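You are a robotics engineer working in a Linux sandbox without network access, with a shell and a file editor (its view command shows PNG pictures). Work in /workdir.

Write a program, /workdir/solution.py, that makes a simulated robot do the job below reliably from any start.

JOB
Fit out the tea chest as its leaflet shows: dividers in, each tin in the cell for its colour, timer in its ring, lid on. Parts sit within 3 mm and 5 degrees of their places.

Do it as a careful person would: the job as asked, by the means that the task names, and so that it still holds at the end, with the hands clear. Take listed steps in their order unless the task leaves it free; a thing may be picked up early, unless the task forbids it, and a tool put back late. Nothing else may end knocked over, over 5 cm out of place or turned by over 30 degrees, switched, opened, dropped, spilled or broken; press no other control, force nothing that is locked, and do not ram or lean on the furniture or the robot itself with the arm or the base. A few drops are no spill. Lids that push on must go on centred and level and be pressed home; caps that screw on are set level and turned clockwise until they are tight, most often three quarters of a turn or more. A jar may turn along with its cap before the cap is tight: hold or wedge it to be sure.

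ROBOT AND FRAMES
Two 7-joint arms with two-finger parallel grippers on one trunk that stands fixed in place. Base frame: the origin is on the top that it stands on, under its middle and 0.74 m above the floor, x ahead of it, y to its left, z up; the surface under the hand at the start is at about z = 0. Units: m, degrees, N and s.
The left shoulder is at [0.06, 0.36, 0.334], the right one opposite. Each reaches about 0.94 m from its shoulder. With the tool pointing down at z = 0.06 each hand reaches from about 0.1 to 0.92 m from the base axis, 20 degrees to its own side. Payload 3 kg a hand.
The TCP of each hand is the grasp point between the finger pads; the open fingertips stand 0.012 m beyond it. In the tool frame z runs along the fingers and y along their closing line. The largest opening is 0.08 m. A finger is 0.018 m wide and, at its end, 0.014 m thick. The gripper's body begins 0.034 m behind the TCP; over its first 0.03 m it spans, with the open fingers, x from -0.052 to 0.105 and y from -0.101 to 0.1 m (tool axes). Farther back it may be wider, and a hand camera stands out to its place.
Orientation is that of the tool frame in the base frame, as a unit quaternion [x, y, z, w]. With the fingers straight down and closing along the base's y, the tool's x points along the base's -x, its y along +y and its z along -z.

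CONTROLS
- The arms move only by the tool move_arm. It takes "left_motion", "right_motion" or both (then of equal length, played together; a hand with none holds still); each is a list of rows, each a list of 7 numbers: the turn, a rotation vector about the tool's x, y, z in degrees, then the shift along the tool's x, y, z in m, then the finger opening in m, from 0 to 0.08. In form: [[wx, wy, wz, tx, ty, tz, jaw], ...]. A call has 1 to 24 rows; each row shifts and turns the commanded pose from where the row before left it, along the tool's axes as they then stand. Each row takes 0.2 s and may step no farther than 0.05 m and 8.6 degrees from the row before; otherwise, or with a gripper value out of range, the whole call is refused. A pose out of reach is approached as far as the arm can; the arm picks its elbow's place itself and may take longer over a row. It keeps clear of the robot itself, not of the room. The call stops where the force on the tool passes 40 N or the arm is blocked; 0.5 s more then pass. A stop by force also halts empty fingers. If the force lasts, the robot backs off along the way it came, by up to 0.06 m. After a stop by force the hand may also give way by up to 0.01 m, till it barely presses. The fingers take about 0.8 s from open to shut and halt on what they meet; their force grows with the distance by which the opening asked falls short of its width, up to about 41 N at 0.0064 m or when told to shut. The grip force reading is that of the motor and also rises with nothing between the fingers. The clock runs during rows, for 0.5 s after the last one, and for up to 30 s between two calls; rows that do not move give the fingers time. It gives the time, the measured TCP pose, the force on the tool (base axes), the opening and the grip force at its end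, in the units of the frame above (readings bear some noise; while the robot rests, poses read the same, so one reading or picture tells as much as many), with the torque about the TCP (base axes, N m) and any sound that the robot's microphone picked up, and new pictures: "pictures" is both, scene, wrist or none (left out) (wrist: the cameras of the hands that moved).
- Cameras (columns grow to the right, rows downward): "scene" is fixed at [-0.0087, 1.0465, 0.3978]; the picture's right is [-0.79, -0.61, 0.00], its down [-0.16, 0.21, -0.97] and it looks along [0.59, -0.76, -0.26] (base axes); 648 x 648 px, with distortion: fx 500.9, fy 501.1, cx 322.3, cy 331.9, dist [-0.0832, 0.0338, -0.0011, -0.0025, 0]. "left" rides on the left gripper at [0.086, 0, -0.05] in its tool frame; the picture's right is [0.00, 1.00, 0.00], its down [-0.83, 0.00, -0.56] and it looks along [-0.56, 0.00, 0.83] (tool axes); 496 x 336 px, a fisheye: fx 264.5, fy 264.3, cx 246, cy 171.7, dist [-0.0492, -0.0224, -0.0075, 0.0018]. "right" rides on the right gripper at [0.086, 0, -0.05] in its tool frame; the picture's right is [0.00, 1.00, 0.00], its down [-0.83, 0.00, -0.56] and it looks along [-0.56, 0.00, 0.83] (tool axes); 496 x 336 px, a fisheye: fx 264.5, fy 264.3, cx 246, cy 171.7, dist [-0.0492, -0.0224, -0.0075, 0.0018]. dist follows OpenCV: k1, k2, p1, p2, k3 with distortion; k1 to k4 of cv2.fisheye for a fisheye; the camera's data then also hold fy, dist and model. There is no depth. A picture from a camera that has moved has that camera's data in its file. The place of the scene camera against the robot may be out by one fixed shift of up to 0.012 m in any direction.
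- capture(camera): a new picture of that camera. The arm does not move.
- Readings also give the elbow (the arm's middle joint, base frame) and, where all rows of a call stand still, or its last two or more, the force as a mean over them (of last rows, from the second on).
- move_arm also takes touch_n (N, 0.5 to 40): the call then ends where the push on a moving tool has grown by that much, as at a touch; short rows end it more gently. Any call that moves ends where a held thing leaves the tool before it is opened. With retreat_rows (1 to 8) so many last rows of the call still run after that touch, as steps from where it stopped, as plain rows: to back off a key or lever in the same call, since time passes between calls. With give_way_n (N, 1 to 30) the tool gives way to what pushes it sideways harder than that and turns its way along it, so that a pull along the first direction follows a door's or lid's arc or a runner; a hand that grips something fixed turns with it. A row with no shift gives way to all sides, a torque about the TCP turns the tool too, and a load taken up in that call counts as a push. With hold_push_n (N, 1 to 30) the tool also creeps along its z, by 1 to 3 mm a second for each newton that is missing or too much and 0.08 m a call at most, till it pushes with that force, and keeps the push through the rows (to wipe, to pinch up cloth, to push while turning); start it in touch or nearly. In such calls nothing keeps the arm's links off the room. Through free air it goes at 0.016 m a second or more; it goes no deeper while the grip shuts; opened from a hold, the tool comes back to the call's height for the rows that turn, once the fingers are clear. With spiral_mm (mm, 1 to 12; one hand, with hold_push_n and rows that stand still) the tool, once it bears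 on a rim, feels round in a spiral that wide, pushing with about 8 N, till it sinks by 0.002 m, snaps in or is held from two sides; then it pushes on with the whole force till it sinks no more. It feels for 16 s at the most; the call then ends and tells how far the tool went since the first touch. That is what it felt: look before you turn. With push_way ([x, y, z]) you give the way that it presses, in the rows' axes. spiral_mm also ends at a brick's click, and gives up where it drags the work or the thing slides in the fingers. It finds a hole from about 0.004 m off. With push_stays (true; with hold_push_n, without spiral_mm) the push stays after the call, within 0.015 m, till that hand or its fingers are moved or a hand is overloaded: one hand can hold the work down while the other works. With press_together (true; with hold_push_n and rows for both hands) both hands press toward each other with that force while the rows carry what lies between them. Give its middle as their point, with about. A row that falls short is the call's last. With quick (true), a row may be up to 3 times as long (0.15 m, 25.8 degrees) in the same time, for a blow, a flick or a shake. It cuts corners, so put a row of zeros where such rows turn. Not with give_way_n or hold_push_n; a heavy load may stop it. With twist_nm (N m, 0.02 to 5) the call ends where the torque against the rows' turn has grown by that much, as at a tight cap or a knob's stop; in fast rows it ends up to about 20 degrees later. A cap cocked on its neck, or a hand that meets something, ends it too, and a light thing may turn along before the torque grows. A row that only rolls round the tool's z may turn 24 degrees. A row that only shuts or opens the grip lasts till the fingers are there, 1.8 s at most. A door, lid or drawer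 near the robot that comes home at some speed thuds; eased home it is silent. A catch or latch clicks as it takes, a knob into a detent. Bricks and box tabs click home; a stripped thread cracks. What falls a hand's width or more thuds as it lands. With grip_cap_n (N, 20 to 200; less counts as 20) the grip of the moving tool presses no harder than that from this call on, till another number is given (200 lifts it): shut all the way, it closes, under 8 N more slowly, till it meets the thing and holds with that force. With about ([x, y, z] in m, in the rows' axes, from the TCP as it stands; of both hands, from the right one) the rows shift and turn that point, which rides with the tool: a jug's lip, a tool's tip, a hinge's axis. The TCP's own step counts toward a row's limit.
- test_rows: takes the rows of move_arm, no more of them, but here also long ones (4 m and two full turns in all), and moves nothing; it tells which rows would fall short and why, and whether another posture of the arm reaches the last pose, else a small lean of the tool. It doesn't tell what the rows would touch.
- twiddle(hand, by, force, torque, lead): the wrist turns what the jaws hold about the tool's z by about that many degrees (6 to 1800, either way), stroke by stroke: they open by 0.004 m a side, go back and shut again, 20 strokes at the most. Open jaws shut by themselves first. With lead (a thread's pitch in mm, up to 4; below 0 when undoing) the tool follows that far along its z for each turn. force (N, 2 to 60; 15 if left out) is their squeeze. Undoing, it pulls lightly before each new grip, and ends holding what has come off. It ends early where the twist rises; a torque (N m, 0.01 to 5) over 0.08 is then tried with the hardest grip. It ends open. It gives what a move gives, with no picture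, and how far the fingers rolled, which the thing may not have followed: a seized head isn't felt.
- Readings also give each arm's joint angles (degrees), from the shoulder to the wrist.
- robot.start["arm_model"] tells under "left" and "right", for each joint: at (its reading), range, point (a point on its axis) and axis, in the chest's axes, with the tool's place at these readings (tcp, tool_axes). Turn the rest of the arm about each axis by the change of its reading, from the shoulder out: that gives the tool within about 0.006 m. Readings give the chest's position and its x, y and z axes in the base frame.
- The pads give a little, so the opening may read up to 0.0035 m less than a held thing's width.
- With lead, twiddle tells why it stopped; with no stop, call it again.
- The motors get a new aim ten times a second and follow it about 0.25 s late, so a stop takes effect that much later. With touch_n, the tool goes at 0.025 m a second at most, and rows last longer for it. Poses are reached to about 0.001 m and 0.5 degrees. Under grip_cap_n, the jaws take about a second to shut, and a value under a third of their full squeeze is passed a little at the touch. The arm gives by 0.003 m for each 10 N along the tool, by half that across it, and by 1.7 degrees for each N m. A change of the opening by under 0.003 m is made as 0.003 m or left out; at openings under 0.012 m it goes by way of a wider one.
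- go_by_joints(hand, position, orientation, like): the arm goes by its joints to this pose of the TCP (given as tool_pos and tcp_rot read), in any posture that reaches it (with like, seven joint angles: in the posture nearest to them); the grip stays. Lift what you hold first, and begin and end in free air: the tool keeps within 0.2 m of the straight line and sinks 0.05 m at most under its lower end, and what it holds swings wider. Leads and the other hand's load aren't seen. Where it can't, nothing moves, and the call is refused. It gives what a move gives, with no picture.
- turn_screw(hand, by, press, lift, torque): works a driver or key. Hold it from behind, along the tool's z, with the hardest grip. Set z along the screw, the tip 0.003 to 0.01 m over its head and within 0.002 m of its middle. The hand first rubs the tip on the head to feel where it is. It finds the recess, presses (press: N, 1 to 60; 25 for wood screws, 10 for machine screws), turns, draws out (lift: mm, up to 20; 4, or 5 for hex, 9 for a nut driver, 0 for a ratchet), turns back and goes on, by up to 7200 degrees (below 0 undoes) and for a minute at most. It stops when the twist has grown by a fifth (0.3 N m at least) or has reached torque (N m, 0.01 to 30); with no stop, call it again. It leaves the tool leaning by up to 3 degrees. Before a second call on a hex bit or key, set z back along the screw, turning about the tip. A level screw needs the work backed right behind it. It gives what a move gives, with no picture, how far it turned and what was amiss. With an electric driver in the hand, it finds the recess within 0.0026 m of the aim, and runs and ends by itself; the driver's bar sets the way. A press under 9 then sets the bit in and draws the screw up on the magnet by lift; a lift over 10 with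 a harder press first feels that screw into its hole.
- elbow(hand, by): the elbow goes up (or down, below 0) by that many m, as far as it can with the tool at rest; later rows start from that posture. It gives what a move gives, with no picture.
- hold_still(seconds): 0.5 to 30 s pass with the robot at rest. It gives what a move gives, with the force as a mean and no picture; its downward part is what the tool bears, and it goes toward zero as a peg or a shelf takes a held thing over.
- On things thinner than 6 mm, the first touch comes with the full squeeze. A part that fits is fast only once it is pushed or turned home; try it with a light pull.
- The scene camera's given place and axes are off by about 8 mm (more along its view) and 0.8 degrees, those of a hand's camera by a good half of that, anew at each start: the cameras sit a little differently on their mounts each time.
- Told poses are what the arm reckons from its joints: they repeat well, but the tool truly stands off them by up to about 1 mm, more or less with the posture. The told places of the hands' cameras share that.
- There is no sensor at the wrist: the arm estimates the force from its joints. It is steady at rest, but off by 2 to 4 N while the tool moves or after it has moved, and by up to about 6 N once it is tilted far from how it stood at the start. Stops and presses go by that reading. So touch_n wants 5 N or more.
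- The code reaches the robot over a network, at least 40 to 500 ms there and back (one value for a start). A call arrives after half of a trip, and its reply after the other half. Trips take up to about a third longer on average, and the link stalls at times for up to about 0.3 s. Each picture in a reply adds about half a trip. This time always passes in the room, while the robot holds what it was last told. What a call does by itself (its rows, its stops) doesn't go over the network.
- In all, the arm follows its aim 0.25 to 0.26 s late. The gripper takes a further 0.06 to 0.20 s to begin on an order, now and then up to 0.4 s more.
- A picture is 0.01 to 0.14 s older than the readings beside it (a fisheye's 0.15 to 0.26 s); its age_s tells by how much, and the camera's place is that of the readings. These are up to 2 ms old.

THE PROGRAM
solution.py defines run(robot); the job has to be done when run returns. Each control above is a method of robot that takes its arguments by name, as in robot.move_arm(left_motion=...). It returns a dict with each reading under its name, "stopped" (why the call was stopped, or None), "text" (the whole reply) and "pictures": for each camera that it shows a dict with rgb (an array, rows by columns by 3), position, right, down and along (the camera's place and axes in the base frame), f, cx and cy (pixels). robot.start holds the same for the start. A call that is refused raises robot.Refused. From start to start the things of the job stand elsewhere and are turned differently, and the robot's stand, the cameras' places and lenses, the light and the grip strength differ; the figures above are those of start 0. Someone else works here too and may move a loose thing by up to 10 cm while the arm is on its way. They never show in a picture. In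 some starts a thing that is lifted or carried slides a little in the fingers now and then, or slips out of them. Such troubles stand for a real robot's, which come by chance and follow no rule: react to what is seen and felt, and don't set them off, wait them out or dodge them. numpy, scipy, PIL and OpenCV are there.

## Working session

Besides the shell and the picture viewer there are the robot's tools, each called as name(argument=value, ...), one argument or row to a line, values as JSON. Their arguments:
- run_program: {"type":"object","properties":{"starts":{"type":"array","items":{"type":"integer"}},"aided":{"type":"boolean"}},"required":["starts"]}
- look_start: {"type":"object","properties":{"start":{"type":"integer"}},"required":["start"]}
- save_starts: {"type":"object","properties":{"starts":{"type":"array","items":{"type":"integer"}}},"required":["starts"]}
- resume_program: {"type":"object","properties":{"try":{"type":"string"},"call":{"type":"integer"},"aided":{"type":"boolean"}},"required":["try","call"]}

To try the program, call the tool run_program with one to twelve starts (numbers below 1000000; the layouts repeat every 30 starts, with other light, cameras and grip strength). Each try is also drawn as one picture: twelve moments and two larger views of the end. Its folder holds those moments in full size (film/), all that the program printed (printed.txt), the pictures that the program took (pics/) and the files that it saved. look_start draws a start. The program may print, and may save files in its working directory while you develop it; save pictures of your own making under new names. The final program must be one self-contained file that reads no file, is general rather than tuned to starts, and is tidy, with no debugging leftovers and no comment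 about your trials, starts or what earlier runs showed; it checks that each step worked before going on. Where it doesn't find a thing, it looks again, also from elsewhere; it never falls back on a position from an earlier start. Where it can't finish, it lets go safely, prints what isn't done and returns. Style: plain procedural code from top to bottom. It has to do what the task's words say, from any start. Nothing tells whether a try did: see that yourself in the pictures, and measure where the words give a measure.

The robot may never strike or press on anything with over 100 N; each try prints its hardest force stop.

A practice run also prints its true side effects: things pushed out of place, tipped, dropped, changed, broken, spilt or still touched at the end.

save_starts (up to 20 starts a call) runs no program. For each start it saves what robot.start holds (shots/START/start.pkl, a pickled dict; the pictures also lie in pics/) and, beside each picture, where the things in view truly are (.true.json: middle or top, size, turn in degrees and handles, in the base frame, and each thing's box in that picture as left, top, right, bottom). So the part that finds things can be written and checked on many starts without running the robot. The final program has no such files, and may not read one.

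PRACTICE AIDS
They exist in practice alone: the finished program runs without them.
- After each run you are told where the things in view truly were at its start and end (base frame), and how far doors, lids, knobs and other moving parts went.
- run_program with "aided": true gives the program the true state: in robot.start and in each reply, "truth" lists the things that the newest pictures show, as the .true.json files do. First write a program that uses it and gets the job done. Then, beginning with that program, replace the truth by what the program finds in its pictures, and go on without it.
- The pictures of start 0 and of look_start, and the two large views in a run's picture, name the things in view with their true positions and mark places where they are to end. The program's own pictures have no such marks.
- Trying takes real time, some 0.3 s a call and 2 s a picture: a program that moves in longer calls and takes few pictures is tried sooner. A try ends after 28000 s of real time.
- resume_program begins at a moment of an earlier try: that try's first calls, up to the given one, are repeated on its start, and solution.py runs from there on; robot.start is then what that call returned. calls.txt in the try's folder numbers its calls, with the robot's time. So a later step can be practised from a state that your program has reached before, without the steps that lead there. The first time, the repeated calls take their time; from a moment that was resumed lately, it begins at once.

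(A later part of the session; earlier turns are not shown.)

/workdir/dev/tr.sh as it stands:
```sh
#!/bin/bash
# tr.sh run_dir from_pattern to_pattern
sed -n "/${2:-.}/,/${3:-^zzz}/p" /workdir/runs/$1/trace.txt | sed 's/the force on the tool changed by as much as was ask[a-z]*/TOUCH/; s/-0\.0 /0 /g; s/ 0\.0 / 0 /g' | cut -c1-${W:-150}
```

```bash
cd /workdir && cat src/f_plan.py src/g_look.py
```

```text
# ---------------------------------------------------------------- planning

def load_of(job, hand):
    """What the hand holds, as a list of (pose in the tool's frame, solids)."""
    return [(thing['pose'], BULK[name]) for name, thing in job['things'].items() if thing['on'] == hand]


def lowest(pose, moving):
    return min(apply(pose @ own, part['corners'])[:, 2].min() for own, solids in moving for part in solids)


def room(job, hand, poses, moving, without=(), most=0.01):
    """The least gap to the table and the things that the moving bodies, given in the tool's frame, keep along its poses."""
    bodies, most = obstacles(job, hand, without), min(most, *(lowest(pose, moving) for pose in poses))
    for pose, (own, solids) in itertools.product(poses, moving):
        if most > 0:
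            most = gap(pose @ own, solids, bodies, most)
    return most


def route(job, hand, start, end, load, extra=0.0):
    """Up over the things, across at a distance from the arm's own base, and down."""
    tops = [apply(where(job, name), part['corners'])[:, 2].max() for name in known(job)
            if job['things'][name]['on'] not in HANDS and name != 'leaflet' for part in BULK[name]]
    level = max([0.083] + tops) + 0.017 + extra
    raised = [shifted(pose, z=max(0, level - lowest(pose, [(np.eye(4), hand_model(0.0))] + load))) for pose in (start, end)]
    crossing = []
    if apart(start, end)[0] > 0.12 or apart(start, end)[1] > 20:
        for pose in divide(job, hand, raised, 0.25, 120):
            radial = pose[:2, 3] - shoulder(job, hand)
            crossing.append(shifted(pose, *radial * max(0, 0.32 / norm(radial) - 1)))
    return [raised[0], *crossing, raised[1], end]


def clear_routes(job, hand, start, end, load, without=()):
    """Routes whose crossing part touches nothing, the lowest first."""
    moving = [(np.eye(4), hand_model(0.08))] + load
    for extra in (0.0, 0.06, 0.16):
        path = route(job, hand, start, end, load, extra)
        if room(job, hand, divide(job, hand, path[:-1], 0.03, 15), moving, without) > 0.008:
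            yield path


def within_wrist(job, hand, pose):
    return pose[2, 2] < -0.15 and abs(wrist_turn(job, hand, pose)) < 150


def way_to(job, hand, end, beyond=()):
    """A clear route to a pose in free air, within reach and with the poses beyond it; or None."""
    load = load_of(job, hand)
    moving = [(np.eye(4), hand_model(max(job['jaw'][hand], 0.03)))] + load
    if within_wrist(job, hand, end) and room(job, hand, [shifted(end, z=up) for up in (0, 0.03, 0.06)], moving) > 0.005:
        for path in clear_routes(job, hand, tool_pose(job, hand), end, load):
            if reachable(job, hand, [*path, *beyond]):
                return [*path, *beyond]
    return None


def travel(job, hand, end, step=0.04):
    """Go to a pose in free air. Tells whether it got there."""
    path = way_to(job, hand, end)
    return bool(path) and move(job, hand, [path[0], *path[:-1], path[-2], end], step)


def park(job, hand, away=False):
    """Take a hand to its own side, a laden one still over the table, in a posture from which the arm reaches well.

    Turned away, the shoulder leaves more room to the other arm.
    """
    def station(aside):
        return frame([*shoulder(job, hand), 0], aside * SIDE[hand]) @ hand_frame((0.48, 0, 0.34), -60 * SIDE[hand])

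    first, last = (20, 20) if load_of(job, hand) else (60, 145 if away else 60)
    if not load_of(job, hand):
        job['jaw'][hand] = 0.08
    if min(apart(tool_pose(job, hand), station(aside))[0] for aside in (first, 145)) > 0.02 and not travel(job, hand, station(first)):
        rise(job, hand, max(0.0, 0.4 - tool_pose(job, hand)[2, 3]))
        if not travel(job, hand, station(first)):
            last = first
    posture, pose = [-last, -12, 0, 131, 0, 61, -60], station(last)
    if np.abs(np.subtract(job['reading'][hand + '_joint angles'], posture)).max() > 20:
        with contextlib.suppress(job['robot'].Refused):
            order(job, job['robot'].go_by_joints, hand=hand, position=pose[:3, 3].tolist(), like=posture,
                  orientation=Rotation.from_matrix(pose[:3, :3]).as_quat().tolist())


def grips(name):
    """Ways to hold a part, each (cost, tool's pose in the part's frame); the dearer kinds are for a part that has fallen over."""
    if 'divider' in name:
        places = (40, 50, 60, 70, 78, 86) if 'long' in name else (27, 36, 45, 54)
        by_top = [((along - places[0]) / 20 + abs(pitch - 25) / 10 + (up - 48), hand_frame((along * MM, 0, up * MM), 0, pitch))
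                  for up in (48, 56) for along in places for pitch in (5, 15, 25, 32, 39, 46, 54, 62)]
        by_corner = [(10, hand_frame((places[-1] * MM, 0, up), 0, pitch) @ frame(yaw=turn))
                     for up, pitch in ((0.044, 45), (0.04, 75), (0.025, 90), (0.01, 105), (0.006, 135), (0.002, 165)) for turn in (0, 180)]
        by_edges = [(6 + abs(along - 15) / 20 + pitch / 5, frame((0, 0, 0.025), roll=face) @ hand_frame((along * MM, 0, 0.0145), turn, pitch))
                    for along in range(0, places[-1], 15) for pitch in (0, 15, 30, 45) for turn in (0, 180) for face in (90, -90)]
        return [(cost, frame(yaw=yaw) @ grip) for cost, grip in by_top + by_corner + by_edges for yaw in (0, 180)]
    if name == 'lid':
        return [(abs(abs(yaw) - 90) / 30 + rank, hand_frame((0, 0, 0.056), yaw, pitch))
                for rank, pitch in enumerate((10, 0, 25)) for yaw in range(-180, 180, 30)]
    yaws = range(-180, 180, 15)
    cap, bodies, sides, reserves = ((0.072, (0.026, 0.014, 0.04), yaws[::6], (0.018, 0.029)) if name in TINS
                                    else (0.067, (0.004, 0.066), yaws, (0.005, 0.009)))
    from_above = [(rank + abs(yaw % 90 - 45) / -90, hand_frame((0, 0, cap), yaw, pitch))
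                  for rank, pitch in enumerate((10, 0, 25, 35, 45)) for yaw in yaws]
    from_the_side = [(6, hand_frame((0, 0, cap - 0.003), yaw, pitch) @ frame((0, 0, -0.005))) for pitch in (66, 76, -50) for yaw in yaws]
    by_body = [(6 + rank + 6 * shallow + abs(pitch - 90) / 20, hand_frame((0, 0, up), yaw, pitch) @ frame((0, 0, -reserve), turn))
               for shallow, reserve in enumerate(reserves) for rank, up in enumerate(bodies)
               for pitch in (range(60, 121, 15) if shallow else range(45, 181, 15)) for yaw in sides for turn in (0, 180)]
    end_to_end = [(10 + 6 * shallow, hand_frame((0, 0, tallness(name) / 2), yaw, 90) @ frame((0, 0, -reserve), turn))
                  for shallow, reserve in enumerate((0.008, 0.023 if name in TINS else 0.016)) for yaw in yaws for turn in (90, -90)]
    return from_above + from_the_side + by_body + end_to_end


def girth(name, grip):
    """A part's width between the fingers."""
    if abs(grip[2, 1]) > 0.7:
        return tallness(name)
    if name in TINS:
        return 0.034 if grip[2, 3] > 0.055 else 0.054
    return {'lid': 0.028, 'timer': 0.026}.get(name, 0.004)


def seats(job, name):
    """The poses in which a part sits right in the chest."""
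    yaws = (range(0, 360, 15) if name == 'timer' else (0, 90, 180, 270) if name in TINS
            else (90, 270) if 'short' in name else (0, 180))
    return [where(job, 'chest') @ frame(np.array(STEPS[name]) * MM, yaw) for yaw in yaws]


def meetings(job, hand, name, grip):
    """Ways to pass a part on, the handiest first: each (the part's pose, the other hand's grip). Each hand leans to its own side."""
    giver, found = [(grip, hand_model(girth(name, grip) + 0.018))], []
    for cost, other in grips(name):
        if cost < 5 and all(gap(other @ frame((0, 0, -back)), hand_model(girth(name, other) + play), giver) > 0.005
                            for back, play in ((0, 0), (0, 0.018), (0.04, 0.018))):
            across, up = SIDE[hand] * (other - grip)[:3, 2], -(other + grip)[:3, 2]
            level = np.eye(4)
            level[:3, :3] = [way / norm(way) for way in (np.cross(across, up), across, up)]
            for turn in (0, 25, -25, 50, -50):
                place = frame((0.33, 0, 0.19), turn) @ level @ frame(-(other + grip)[:3, 3] / 2)
                strain = max(abs(wrist_turn(job, hand, place @ grip)), abs(wrist_turn(job, OTHER[hand], place @ other)))
                found.append((cost + abs(turn) / 25 + max(0, strain - 90) / 15 + 5 * max(0, 1.4 - norm(up)), place, other))
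    return [meeting[1:] for meeting in sorted(found, key=lambda meeting: meeting[0])[:12]]


def spots(job, hand, name, grip):
    """Poses in which a part can rest on the bare table, upright if the grip allows, clear of the things and handy for this arm."""
    clearance = CELL * cv2.distanceTransform(np.uint8(job['bare'] > 0.7), cv2.DIST_L2, 3)
    handiness = np.minimum(clearance, 0.13) - 0.2 * np.abs(norm(TABLE - shoulder(job, hand), axis=2) - 0.4)
    handiness[clearance < 0.055] = -1
    attitude, _ = attitudes(name)[0 if grip[2, 2] < -0.15 else -1]
    attitude = min((attitude @ frame(yaw=spin) for spin in range(0, 360, 15 if name == 'timer' else 90)),
                   key=lambda pose: round((pose @ grip)[2, 2], 3))
    bodies, found = obstacles(job, hand, [name]), []
    while len(found) < 40 and handiness.max() > -1:
        place = TABLE[np.unravel_index(np.argmax(handiness), handiness.shape)]
        handiness[norm(TABLE - place, axis=2) < 0.06] = -1
        found += [pose for pose in (frame([*place, 0], yaw) @ attitude for yaw in range(0, 360, 30)) if gap(pose, BULK[name], bodies) > 0.02]
    return found


def plan_setting(job, hand, name, grip, start, places, way_there=()):
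    """The handiest of these places for a part held by this grip, and how far above it the fingers must let go; or None."""
    def awkwardness(place):
        end = place @ grip
        turn = hand_angles(job, hand, end)[0] - hand_angles(job, hand, start)[0]
        return abs(wrist_turn(job, hand, end)) + 0.5 * abs(turn) + 5000 * cramp(job, hand, shifted(end, z=0.09))

    hand_shape, load = [(np.eye(4), hand_model(girth(name, grip) + 0.008))], [(inv(grip), BULK[name])]
    places = sorted((place for place in places if within_wrist(job, hand, place @ grip)), key=awkwardness)
    drops = (0.0,) if name in ('timer', 'lid') else (0.0, 0.006, 0.012, 0.02)
    free = ((place, drop) for drop, place in itertools.product(drops, places)
            if room(job, hand, [shifted(place @ grip, z=drop + up) for up in (0, 0.015, 0.03)], hand_shape, [name]) > 0.0015)
    reserve = -0.015 * SIDE[hand] * bool(way_there)
    for place, drop in itertools.islice(free, max(2 if way_there else 4, len(places) // 4)):
        routes = clear_routes(job, hand, start, shifted(place @ grip, y=reserve, z=drop), load, [name])
        if any(reachable(job, hand, [*way_there, *path]) for path in routes):
            return place, drop
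    return None


def grasps(job, name, hands):
    """The grasps that touch nothing else, the handiest first: hand, grip's number, opening, and where to take the part."""
    pose, ways, options, given = where(job, name), grips(name), [], set()
    goals = [(0, 'seat'), (20, 'other hand')] + [(30, 'table')] * ('divider' not in name)
    for hand, (number, (cost, grip)) in itertools.product(hands, enumerate(ways)):
        if within_wrist(job, hand, pose @ grip):
            cost += abs(wrist_turn(job, hand, pose @ grip) - 45 * SIDE[hand]) / 120
            cost += 100 * cramp(job, hand, shifted(pose @ grip, z=0.1)) + 20 * abs((pose @ grip)[2, 1])
            cost += 8 * (SIDE[hand] * pose[1, 3] < 0) + 1.5 * job['tried'].count((name, hand, number))
            options += [(cost + tighter + detour, hand, number, min(girth(name, grip) + play, 0.08), goal)
                        for tighter, play in ((0, 0.018), (2, 0.009)) for detour, goal in goals]
    for _, hand, number, opening, goal in sorted(options):
        steps_down = [above(pose @ ways[number][1], up) for up in (0, 0.015, 0.03)]
        if (hand, number, goal) not in given and room(job, hand, steps_down, [(np.eye(4), hand_model(opening))]) >= 0.003:
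            given.add((hand, number, goal))
            yield hand, number, opening, goal


def pushes(job, hand, name):
    """Ways to push a part into the open with shut fingers, the best first: the tool's poses at the start and at the end."""
    pose, fingers = where(job, name), [(np.eye(4), hand_model(0.0))]
    points = apply(pose, np.vstack([part['wire'] for part in BULK[name]]))
    others = [(where(job, other), BULK[other]) for other in known(job) if other != name]
    ways = {bearing: frame(yaw=bearing)[:3, 0] for bearing in range(0, 360, 15)}
    gaps = {bearing: [gap(shifted(pose, *way * far), BULK[name], others, 0.06) for far in (0, 0.015, 0.035, 0.06)]
            for bearing, way in ways.items()}
    for bearing in sorted(ways, key=lambda bearing: -gaps[bearing][-1]):
        if min(gaps[bearing]) > min(gaps[bearing][0], 0.002) - 0.002:
            for pitch, under, yaw in itertools.product((0, 20, 40), (0.02, 0.01), (0, 90, 180, 270)):
                level = max(0.004, points[:, 2].max() - under)
                offsets = points[points[:, 2] > level] - points.mean(0)
                place = points.mean(0) + ways[bearing] * ((offsets @ ways[bearing]).min(initial=0) - 0.025)
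                start = hand_frame((*place[:2], level + 0.013), bearing + yaw, pitch)
                along = [shifted(start, *ways[bearing] * far) for far in (0.02, 0.045, 0.07)]
                if (room(job, hand, [shifted(start, z=up) for up in (0, 0.02, 0.04)], fingers) > 0.003
                        and room(job, hand, along, fingers, [name]) > 0.003):
                    yield start, along[-1]


def plan_grasp(job, name):
    """The handiest grasp from which the part can be set in, or else passed on or put on the table: (hand, grip's number, opening) or None."""
    pose, ways = where(job, name), grips(name)
    for hand in HANDS:
        park(job, hand, away=SIDE[hand] * pose[1, 3] < 0)
    first = next(grasps(job, name, HANDS), HANDS)[0]
    for hand in (first, OTHER[first]):
        park(job, OTHER[hand], away=True)
        park(job, hand)
        ways_there = {}
        for _, number, opening, goal in grasps(job, name, [hand]):
            grip = ways[number][1]
            if number not in ways_there:
                job['jaw'][hand] = opening
                ways_there[number] = way_to(job, hand, above(pose @ grip, 0.06), [pose @ grip])
            if ways_there[number]:
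                places = (seats(job, name) if goal == 'seat' else spots(job, hand, name, grip) if goal == 'table'
                          else [place for place, _ in meetings(job, hand, name, grip)])
                if plan_setting(job, hand, name, grip, pose @ grip, places, ways_there[number]):
                    return hand, number, opening
    return None
# ----------------------------------------------------------------- looking

# Larger things come first, so that they account for their pixels before the smaller ones are sought.
SEARCH_ORDER = ['chest', 'leaflet', *TINS, 'lid', 'long divider', 'first short divider', 'second short divider', 'timer']


def look_over(job, hand, target, distance, swing=50):
    """Pictures of a place from three sides."""
    park(job, OTHER[hand], away=True)
    if tool_pose(job, hand)[0, 3] < 0:
        park(job, hand)
    x, y = target[:2] - shoulder(job, hand)
    facing, views = np.clip(np.degrees(np.arctan2(y, x)), -30, 30), []
    for yaw, pitches in ((facing - swing, (10, 22)), (facing, (56, 44)), (facing + swing, (10, 22))):
        if any(travel(job, hand, viewpoint(target, distance + back, yaw, pitch)) for back in (0.0, 0.06) for pitch in pitches):
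            views.append(photograph(job, hand))
            pixels = on_table(job, views[-1], 0.0)
            job['bare'] = np.maximum(job['bare'], sample(views[-1]['odds']['ground'], pixels) * in_picture(views[-1], pixels))
    return views


def review(job, views, place):
    """Find anew those parts about a place that no longer stand as noted; one that is hidden keeps its note till its own turn."""
    near = [name for name in SEARCH_ORDER[2:] if name in job['things'] and job['things'][name]['on'] is None
            and norm(where(job, name)[:2, 3] - place[:2]) < 0.15]
    noted = {name: dict(job['things'][name]) for name in near}
    strays = [name for name in near if follow(job, views, name, {name: STANDING}) < 0.5]
    for name in strays:
        lose(job, name)
    for name in strays:
        if not search(job, views, name):
            job['things'][name] = noted[name]


def look_for(job, name):
    """Seek a thing where it was last seen, then all over the table; a doubtful sighting gets a closer look."""
    places = [np.array([x, y, 0]) for x in (0.33, 0.52, 0.2) for y in (0.0, 0.35, -0.35)]
    lead = job['leads'].get(name)
    if lead is not None:
        places = [lead] + sorted(places, key=lambda place: norm(place - lead))
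    for place in places:
        for distance in (0.32, 0.22):
            job['leads'].pop(name, None)
            hand = min(HANDS, key=lambda each: (bool(load_of(job, each)), norm(place[:2] - shoulder(job, each))))
            views = look_over(job, hand, place, distance)
            if views and name == job['to do'][0]:
                review(job, views, place)
            if views and search(job, views, name):
                return
            if name not in job['leads']:
                break
            place = job['leads'][name]
    raise Setback(f'the {name} is not to be found')


def calibrate(job, hand):
    """Learn from the chest how a hand's camera sits on its mount."""
    views = look_over(job, hand, np.array([0.33, 0.04, 0]), 0.36)
    for name in ('chest', 'leaflet'):
        if name not in job['things'] and not search(job, views, name):
            look_for(job, name)
    views += look_over(job, hand, apply(where(job, 'chest'), np.array([0.02, 0, 0.03])), 0.22, 60)
    for view in views:
        view['sway'] = np.eye(4)
    job['slack'][hand] = spread(0.15, 0.015)
    note(job, 'chest', frame(where(job, 'chest')[:3, 3] * (1, 1, 0), heading(where(job, 'chest'))))
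    _, share = fit(job, views, {'chest': spread((10, 10, 0.3), (0.05, 0.05, 5))}, (12, 8, 5, 3, 2), calibrate=True)['chest']
    if share < 0.68:
        job['mount'][hand], job['slack'][hand] = np.eye(4), spread(2, 0.3)
        lose(job, 'chest')
        raise Setback('the pictures of the chest do not agree')
    best_fit(job, views, 'leaflet', [where(job, 'leaflet')], {'leaflet': STANDING}, WIDE)


def take_stock(job):
    """Set up each camera with a look at its own side, if that is still to do, and find whatever is missing."""
    for hand in HANDS:
        if hand not in job['ready']:
            calibrate(job, hand)
            job['ready'].append(hand)
            views = look_over(job, hand, np.array([0.33, 0.36 * SIDE[hand], 0]), 0.36)
            for name in SEARCH_ORDER:
                if name not in job['things'] and (name in TINS) == (hand == 'left') and not search(job, views, name):
                    break
    for name in SEARCH_ORDER * 2:
        if name not in job['things']:
            look_for(job, name)


def watch(job, hand, name, own_view):
    """A picture of a held part from the other hand, which then withdraws.

    The two arms reckon their places a little differently, so the picture is laid onto the holding hand's own.
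    """
    watcher, views = OTHER[hand], []
    park(job, watcher)
    for distance, yaw in itertools.product((0.26, 0.29, 0.33), (100, 115, 85)):
        pose = viewpoint(where(job, name)[:3, 3] * (1, 1, 0) + (0, 0, 0.1), distance, yaw * SIDE[hand], -34)
        if room(job, watcher, [pose], [(np.eye(4), hand_model(0.08))], most=0.03) >= 0.025 and travel(job, watcher, pose):
            views = [photograph(job, watcher)]
            fit(job, [own_view, *views], {'chest': spread(0.1, 0.02)}, WIDE)
            views[0].update(told=camera_pose(job, views[0]) @ inv(job['mount'][watcher]), sway=np.eye(4))
            break
    park(job, watcher, away=True)
    return views


def track_chest(job, views):
    if follow(job, views, 'chest', {'chest': STANDING}) < 0.52:
        lose(job, 'chest')
        raise Setback('the chest is not where it was')
```

```bash
cd /workdir && cat src/h_work.py; cat dev/hook_log.py
```

```text
# ----------------------------------------------------------------- working

def push_clear(job, name):
    """Push a fallen part that lies too close to others a little way into the open."""
    hand = 'left' if where(job, name)[1, 3] > 0 else 'right'
    park(job, OTHER[hand], away=True)
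    park(job, hand)
    job['jaw'][hand] = 0.0
    for start, end in itertools.islice(pushes(job, hand, name), 40):
        if way_to(job, hand, shifted(start, z=0.06), [start, end]) and travel(job, hand, shifted(start, z=0.06)):
            if not move(job, hand, [start, start, end], 0.004, touch_n=8):
                note_bump(job, hand)
            rise(job, hand, 0.05)
            break
    job['jaw'][hand] = 0.08


def note_bump(job, hand):
    """The fingertips have met something that is not among the things, such as a tray's rim: keep off that place."""
    tips = hand_model(job['reading'][hand + '_gripper_width'])[0:4:2]
    job['bumps'].append((tool_pose(job, hand) @ frame((0, 0, 0.022)), tips))


def pick_up(job, name):
    grasp = plan_grasp(job, name)
    if not grasp:
        job['bumps'] = job['bumps'][-1:]
        if handled(job, name):
            push_clear(job, name)
        lose(job, name)
        raise Setback(f'there is no way to take hold of the {name}')
    hand, number, opening = grasp
    job['tried'].append((name, hand, number))
    job['jaw'][hand] = opening
    planned, grip = where(job, name), grips(name)[number][1]
    if not travel(job, hand, above(planned @ grip, 0.06)):
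        raise Setback(f'the hand did not get to the {name}')
    for height in (0.025, 0.0):
        share = follow(job, [photograph(job, hand)], name, {name: STANDING})
        if share < 0.5 or apart(planned, where(job, name))[0] > 0.008:
            lose(job, name)
            raise Setback(f'the {name} is not where it was')
        end = above(where(job, name) @ grip, height)
        if not move(job, hand, [end], 0.005, touch_n=9) and apart(end, tool_pose(job, hand))[0] > 0.0025:
            note_bump(job, hand)
            move(job, hand, [above(tool_pose(job, hand), 0.03)], 0.008)
            lose(job, name)
            raise Setback(f'the hand did not get down to the {name}')
    if 'divider' in name and girth(name, grip) > 0.01:
        # A divider that lies flat leaves only its thin edges to the fingertips, so they feel down to what it lies on.
        move(job, hand, [tool_pose(job, hand) @ frame((0, 0, 0.009))], 0.001, touch_n=6)
    if abs(set_jaw(job, hand, 0.0) - girth(name, grip)) > 0.003:
        set_jaw(job, hand, opening)
        rise(job, hand, 0.03)
        lose(job, name)
        raise Setback(f'the fingers missed the {name}')
    job['bumps'] = []
    note(job, name, where(job, name), hand)
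    rise(job, hand, 0.025)


def hand_over(job, hand, name):
    """Pass a part to the other hand. Tells whether there was a way to do so."""
    taker, thing = OTHER[hand], job['things'][name]
    follow(job, [photograph(job, hand)], name, {name: HELD})
    for place, grip in meetings(job, hand, name, inv(thing['pose'])):
        park(job, taker)
        opening = job['jaw'][taker] = girth(name, grip) + 0.018
        start = place @ grip @ frame((0, 0, -0.05))
        if travel(job, hand, place @ inv(thing['pose']), 0.03) and travel(job, taker, start) and reachable(job, taker, [place @ grip]):
            break
    else:
        park(job, taker)
        return False
    follow(job, [photograph(job, taker), photograph(job, hand)], name, {name: spread(2, 2)})
    end = where(job, name) @ grip
    if not move(job, taker, [end @ frame((0, 0, -0.03)), end], 0.005, touch_n=9) or abs(set_jaw(job, taker, 0.0) - girth(name, grip)) > 0.003:
        set_jaw(job, taker, opening)
        move(job, taker, [start], 0.01)
        raise Setback(f'the other hand missed the {name}')
    note(job, name, where(job, name), taker)
    set_jaw(job, hand, job['reading'][hand + '_gripper_width'] + 0.018)
    move(job, hand, [tool_pose(job, hand) @ frame((0, 0, -0.06))], 0.01)
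    return True


def put_down(job, hand, name):
    """Put a part on the bare table and let go of it."""
    grip = inv(job['things'][name]['pose'])
    setting = plan_setting(job, hand, name, grip, tool_pose(job, hand), spots(job, hand, name, grip))
    if not setting or not travel(job, hand, shifted(setting[0] @ grip, z=0.04), 0.03):
        park(job, hand)
        raise Setback(f'there is no way to a free place for the {name}')
    follow(job, [photograph(job, hand)], name, {name: HELD})
    end = setting[0] @ inv(job['things'][name]['pose'])
    move(job, hand, [shifted(end, z=0.02), shifted(end, z=-0.003)], 0.003, touch_n=7)
    note(job, name, where(job, name))
    set_jaw(job, hand, girth(name, grip) + 0.018)
    rise(job, hand, 0.04)


def rims(name):
    """The rims that a part passes: height over its seat, the part's axes along which it fits closely, and how far to rock it."""
    if 'divider' in name:
        return [(0.0513, (1,), 0.0012), (0.044, (0,), 0.0018)] + [(0.025, (0, 1), 0.0012)] * ('short' in name)
    return [(0.0513, (), 0.0)] if name in TINS else [(0.013 if name == 'timer' else 0.0073, (0, 1), 0.0018)]


def line_up(job, hand, name, seat):
    """Carry a part over its seat, see how it sits in the fingers and where the chest stands, and line it up."""
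    def over_seat(height, turn=0):
        return shifted(where(job, 'chest') @ seat @ frame(yaw=turn), z=height) @ inv(thing['pose'])

    thing, high, entry = job['things'][name], 0.1 - seat[2, 3], rims(name)[0][0]
    # A hand's own camera sees a divider edge on and the lid from above, so the other hand looks at these from the side.
    watched = 'divider' in name or name == 'lid'
    showings = [shifted(over_seat(high + up, turn), x=-back) for turn in np.multiply((80, 55, -80), SIDE[hand]) for back, up in ((0, 0), (0.07, 0), (0.07, 0.07))]
    if not any(travel(job, hand, pose, 0.03) for pose in (showings if 'long' in name else [over_seat(high)])):
        raise Setback(f'the {name} did not get over its seat')
    views = [photograph(job, hand)]
    if watched:
        views += watch(job, hand, name, views[0])
    track_chest(job, views)
    if follow(job, views, name, {name: HELD, 'chest': STANDING}) < 0.4:
        raise Setback(f'the {name} is not seen well in the fingers')
    if not (travel(job, hand, over_seat(high), 0.02) and move(job, hand, [over_seat(entry + 0.012)], 0.005, touch_n=9)):
        raise Setback(f'the {name} did not get down to the chest')
    if name != 'lid':
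        views = [photograph(job, hand)]
        track_chest(job, views)
        if name in TINS and follow(job, views, name, {name: HELD}) < 0.4:
            raise Setback(f'the {name} is not seen well in the fingers')
    move(job, hand, [over_seat(entry + 0.004)], 0.003, touch_n=9)
    settle(job, hand, over_seat(entry + 0.004), apply(thing['pose'], BULK[name][0]['corners']))


def height_over(job, name, seat):
    return (where(job, name) - where(job, 'chest') @ seat)[2, 3]


def feel_down(job, hand, end):
    """Go down till something bears up; a stop after good headway may be no more than a rub at the side. Tells whether it got there."""
    height = np.inf
    while height - tool_pose(job, hand)[2, 3] > 0.004:
        height = tool_pose(job, hand)[2, 3]
        if move(job, hand, [end], 0.003, touch_n=9) or tool_pose(job, hand)[2, 3] < end[2, 3] + 0.002:
            return True
    return False


def lower(job, hand, name, seat, drop, attempt):
    """Let a part down into its seat, rocking it to and fro at each close rim so that it finds the gap."""
    start, axes = tool_pose(job, hand), where(job, name)[:3, :3]
    seated = shifted(start, z=-height_over(job, name, seat))
    for rim, ways, stroke in rims(name):
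        if ways:
            stroke *= 1 + 0.25 * (attempt % 4)
            rocking = [shifted(seated, *stroke * np.sin(beat * np.pi / 4) * axes[:2, ways[beat // 8 % len(ways)]], rim + (1 - beat / 8) * MM)
                       for beat in range(33)]
            if not (feel_down(job, hand, rocking[0]) and move(job, hand, rocking, 0.003, touch_n=25)):
                break
    else:
        feel_down(job, hand, shifted(seated, z=drop))
    if name == 'lid':
        move(job, hand, [shifted(seated, z=-0.004)], 0.0005, touch_n=18)
    if height_over(job, name, seat) > (0.002 if name == 'lid' else drop + 0.005):
        move(job, hand, [shifted(start, z=0.01)], 0.005)
        raise Setback(f'the {name} did not go down')


def check(job, hand, name):
    """See that a part sits in its seat: by one look, or by three when in doubt and for the lid, beside which the timer must still stand."""
    middle = apply(where(job, 'chest'), np.array([0.03, 0, 0.05]))
    if name != 'lid' and travel(job, hand, viewpoint(middle, 0.22, -40 * SIDE[hand], 18)):
        views = [photograph(job, hand)]
        if follow(job, views, 'chest', {'chest': STANDING}) >= 0.55 and sits(job, views, name):
            return
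    views = look_over(job, hand, middle, 0.24)
    track_chest(job, views)
    if not sits(job, views, name):
        lose(job, name)
        raise Setback(f'the {name} does not sit in its seat')
    if name == 'lid' and not sits(job, views, 'timer'):
        lose(job, 'timer')
        job['to do'].append('timer')


def set_in(job, name, attempt):
    """Bring a held part to its seat and let go of it; where this grip has no way there, change it. Gives the hand that set it in."""
    for _ in range(3):
        hand, grip = job['things'][name]['on'], inv(job['things'][name]['pose'])
        park(job, OTHER[hand], away=True)
        setting = plan_setting(job, hand, name, grip, tool_pose(job, hand), seats(job, name))
        if setting or not hand_over(job, hand, name):
            break
    if not setting:
        if 'divider' not in name:
            put_down(job, job['things'][name]['on'], name)
        raise Setback(f'there is no way to the seat of the {name} with this grip')
    seat, drop = inv(where(job, 'chest')) @ setting[0], setting[1]
    line_up(job, hand, name, seat)
    lower(job, hand, name, seat, drop, attempt)
    note(job, name, where(job, 'chest') @ seat, 'chest')
    set_jaw(job, hand, girth(name, grip) + 0.008)
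    rise(job, hand, 0.03)
    return hand


def fit_in(job, name, attempt):
    """Take a step up from how things stand, and see it through."""
    take_stock(job)
    if job['things'][name]['on'] in HANDS and attempt % 3 == 2 and 'divider' not in name:
        put_down(job, job['things'][name]['on'], name)
    if job['things'][name]['on'] is None:
        pick_up(job, name)
    if job['things'][name]['on'] in HANDS:
        hand = set_in(job, name, attempt)
    else:
        hand = 'left' if name in TINS else 'right'
        park(job, OTHER[hand], away=True)
    job['jaw'][hand] = 0.08
    check(job, hand, name)


def work(job):
    """Go through the steps, till one does not succeed within its attempts and its time."""
    attempt, begun = 0, job['reading']['time']
    while job['to do'] and attempt < 14 and job['reading']['time'] < begun + 1500:
        name = job['to do'][0]
        try:
            fit_in(job, name, attempt)
            job['to do'].remove(name)
            attempt, begun = 0, job['reading']['time']
        except (Setback, job['robot'].Refused) as setback:
            print(f'{name}: {setback}')
            attempt += 1


def run(robot):
    job = {'robot': robot, 'reading': robot.start, 'to do': list(STEPS), 'things': {}, 'leads': {}, 'tried': [], 'bumps': [], 'ready': [],
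           'jaw': dict.fromkeys(HANDS, 0.08), 'mount': dict.fromkeys(HANDS, np.eye(4)),
           'slack': dict.fromkeys(HANDS, spread(2, 0.3)), 'balance': {}, 'bare': np.zeros(TABLE.shape[:2])}
    for hand in HANDS:
        raised = shifted(tool_pose(job, hand), z=max(0, 0.35 - tool_pose(job, hand)[2, 3]))
        move(job, hand, [raised, hand_frame((0.38, raised[1, 3], 0.35), 0)])
        park(job, hand)
    work(job)
    for name, hand in [(name, thing['on']) for name, thing in job['things'].items() if thing['on'] in HANDS]:
        with contextlib.suppress(Setback):
            put_down(job, hand, name)
    for hand in HANDS:
        with contextlib.suppress(Setback):
            park(job, hand)
    print('Not done: ' + ', '.join(job['to do']) if job['to do'] else 'The chest is fitted out.')
import pickle, time, copy, sys, builtins, traceback
DEV = {'truth': {}, 'log': [], 't0': time.time(), 'calls': 0, 'depth': 0, 'checks': {}, 'quiet': 0, 'notes': [], 'now': 0}
def fmt(T):
    e = Rotation.from_matrix(T[:3,:3]).as_euler('ZYX', degrees=True)
    return '(%.1f %.1f %.1f | %.1f %.1f %.1f)' % (*(T[:3,3]*1000), *e)
def say(*a):
    with open('trace.txt', 'a') as f: f.write('%3d %s' % (DEV['calls'], ' '*DEV['depth']) + ' '.join(str(x) for x in a) + '\n')
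def print(*a):
    say('PRINT', *a); DEV['notes'].append(' '.join(a))
class Proxy:
    def __init__(s, r): s.r = r; s.start = r.start; s.Refused = r.Refused
    def __getattr__(s, k):
        f = getattr(s.r, k)
        def g(**kw):
            try: r = f(**kw)
            except s.Refused as x: say('REFUSED', k, str(x)[:80]); raise
            finally: DEV['calls'] += 1
            if r.get('truth'): DEV['truth'] = r['truth']
            if k == 'test_rows':
                open('tests.txt', 'a').write('%d %s of %d: %s\n' % (DEV['calls'], list(kw)[0][:5], len(list(kw.values())[0]), r['text'][:260]))
            elif k != 'capture':
                extra = {q: r[q] for q in r if not any(w in q for w in ('tool_pos','tcp_rot','force','torque','gripper_','joint','elbow','chest ','time','text','pictures','truth','stopped','taken','head','so far'))}
                h = kw.get('hand') or ('left' if 'left_motion' in kw else 'right')
                if r.get('stopped') or extra:
                    say('!!', h, str(r.get('stopped')).split(':', 1)[-1].replace('the force on the tool changed by as much as was asked', 'TOUCH')[:60], str(extra or '')[:200], r.get(h+'_contact_force'), r.get(h+'_tool_pos'), r.get(h+'_gripper_width'))
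                if k == 'go_by_joints': say('joints', h, 'took %.1f s' % (r['time'] - DEV['now']), r[h+'_joint angles'])
                DEV['now'] = r['time']
                DEV['log'].append(('call', DEV['calls'], h, r['time'], r[h+'_tool_pos'], r[h+'_tcp_rot'], r[h+'_contact_force'], r[h+'_torque'], r[h+'_gripper_width'], r[h+'_joint angles']))
            return r
        return g
def slim(v):
    return {**{k: (np.clip(x + 0.5, 0, 255).astype(np.uint8) if k == 'rgb' else x) for k, x in v.items() if k not in ('hands', 'angles', 'odds')}, 'balanced': True}
_photograph = photograph
def photograph(job, hand):
    v = _photograph(job, hand); v['id'] = DEV['calls']; v['truth'] = DEV['truth']
    v['widths'] = {h: job['reading'][h+'_gripper_width'] for h in HANDS}
    DEV['log'].append(('view', slim(v), copy.deepcopy(job['things']), dict(job['mount'])))
    return v
def record(job, views, names):
    DEV['log'].append(('fit', [(v['id'], v['sway']) for v in views], copy.deepcopy(job['things']), dict(job['mount']), list(names)))
_fit = fit
def fit(job, views, freedom, reaches, calibrate=False):
    out = _fit(job, views, freedom, reaches, calibrate); DEV['fits'] = DEV.get('fits', 0) + 1
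    if calibrate: record(job, views, freedom); say('calibrate', [v['id'] for v in views], '%d %.2f' % out['chest'], 'mount' + fmt(job['mount'][views[0]['hand']]))
    return out
_best_fit = best_fit
def best_fit(job, views, name, poses, freedom, *a, **k):
    before = job['things'][name]['pose']
    out = _best_fit(job, views, name, poses, freedom, *a, **k); T = job['things'][name]
    if not DEV['quiet'] and (out or len(poses) == 1):
        record(job, views, freedom); say('fit' if len(poses) == 1 else 'REFIT', [v['id'] for v in views], name, '%.2f' % out, 'd' + fmt(inv(before) @ T['pose']))
    DEV['share'] = out or DEV.get('share', 0)
    return out
def wrap(name, show=lambda *a: '', quiet=0):
    f = globals()[name]
    def g(job, *a, **k):
        DEV['quiet'] += quiet
        try: out = f(job, *a, **k)
        finally: DEV['quiet'] -= quiet
        t = show(job, out, *a)
        if t: say(name, t)
        return out
    globals()[name] = g
def held(job, hand):
    n = [n for n, t in job['things'].items() if t['on'] == hand]
    return fmt(inv(where(job, 'chest')) @ where(job, n[0])) if n and 'chest' in job['things'] else ''
def show_search(job, out, views, name):
    record(job, views, [name])
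    return '%s %s %.2f %s' % ([v['id'] for v in views], name, DEV.pop('share', 0), fmt(where(job, name)) if out else 'NO')
wrap('search', show_search, 1)
def show_grasp(job, out, name):
    if not out: return ""
    g = grips(name)[out[1]][1]
    return '%s #%d cramp %.0f s%.0f %s open %.3f' % (out[0], out[1], 1000*cramp(job, out[0], shifted(where(job, name) @ g, z=0.1)), abs(g[0,3])*1000, hand_angles(job, out[0], where(job, name) @ g).round(0), out[2])
wrap('plan_grasp', show_grasp)
wrap('put_down', lambda job, out, hand, name: fmt(where(job, name)))
wrap('hand_over', lambda job, out, hand, name: '%s %s' % (out, fmt(inv(job['things'][name]['pose']))))
_watch = watch
def watch(job, hand, name, own):
    out = _watch(job, hand, name, own)
    if out:
        first = [e[1] for e in DEV['log'] if e[0] == 'view' and e[1]['id'] == out[0]['id']][0]
        say('watch', out[0]['id'], fmt(inv(first['told']) @ out[0]['told'])); first['told'] = out[0]['told']
    return out
wrap('travel', lambda job, out, hand, end, *a: '' if out else 'FAILED %s %s' % (hand, fmt(end)))
wrap('move', lambda job, out, hand, path, *a: '' if out else 'short %s by %s %s' % (hand, fmt(inv(path[-1]) @ tool_pose(job, hand)), held(job, hand)))
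wrap('settle', lambda job, out, hand, *a: held(job, hand))
wrap('lower', lambda job, out, hand, *a: '%s F %s' % (held(job, hand), job['reading'][hand+'_contact_force']))
wrap('agreement', lambda job, out, view, name: '[%d] %s fill %.2f spill %.2f' % (view['id'], name, *out))
wrap('set_jaw', lambda job, out, hand, o: '' if o else '%.4f' % out)
def checkpoint(job):
    DEV['checks'][DEV['calls']] = copy.deepcopy({**{k: v for k, v in job.items() if k not in ('robot', 'reading')}, 'bare': job['bare'].astype(np.float16), 'start': {'arm_model': job['robot'].start['arm_model']}})
_fit_in = fit_in
def fit_in(job, name, attempt):
    DEV['depth'] = 0; checkpoint(job); say('>', name, attempt, 't=%.0f real %.0f' % (job['reading']['time'], time.time()-DEV['t0'])); DEV['depth'] = 1
    return _fit_in(job, name, attempt)
for _n in ('pick_up', 'line_up', 'lower', 'check'):
    def _g(job, *a, _f=globals()[_n], _n=_n):
        checkpoint(job); say('-', _n); return _f(job, *a)
    globals()[_n] = _g
def resumed(robot, folder, call):
    job = pickle.load(open('/workdir/runs/%s/checks.pkl' % folder, 'rb'))[call]
    DEV['calls'] = call; robot.start = {**robot.start, **job.pop('start')}; job.setdefault('bare', np.zeros(TABLE.shape[:2]))
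    return {**job, 'robot': robot, 'reading': robot.start}
_run = run
def run(robot):
    try: globals().get('dev_run', _run)(Proxy(robot))
    except Exception: say(traceback.format_exc()); DEV['notes'].append('CRASH')
    say('end t=%.0f real %.0f' % (DEV['now'], time.time()-DEV['t0'])); pickle.dump(DEV['log'], open('log.pkl', 'wb')); pickle.dump(DEV['checks'], open('checks.pkl', 'wb'))
    builtins.print(len(DEV['notes']) - 1, 'setbacks;', DEV['notes'][-1:])
wrap('push_clear', lambda job, out, name: name)
wrap('note_bump', lambda job, out, hand: fmt(tool_pose(job, hand)))
```

```bash
cd /workdir && python - <<'P'
from PIL import Image
ims=[Image.open(f'runs/026_start80/pics/{n}_right.png') for n in (733,739,742)]
W=sum(i.width for i in ims); o=Image.new('RGB',(W,ims[0].height)); x=0
for i in ims: o.paste(i,(x,0)); x+=i.width
o.save('/tmp/s80.png')
P
dev/tr.sh 026_start80 560 700 | cut -c1-190
```

```text
(no output)
```

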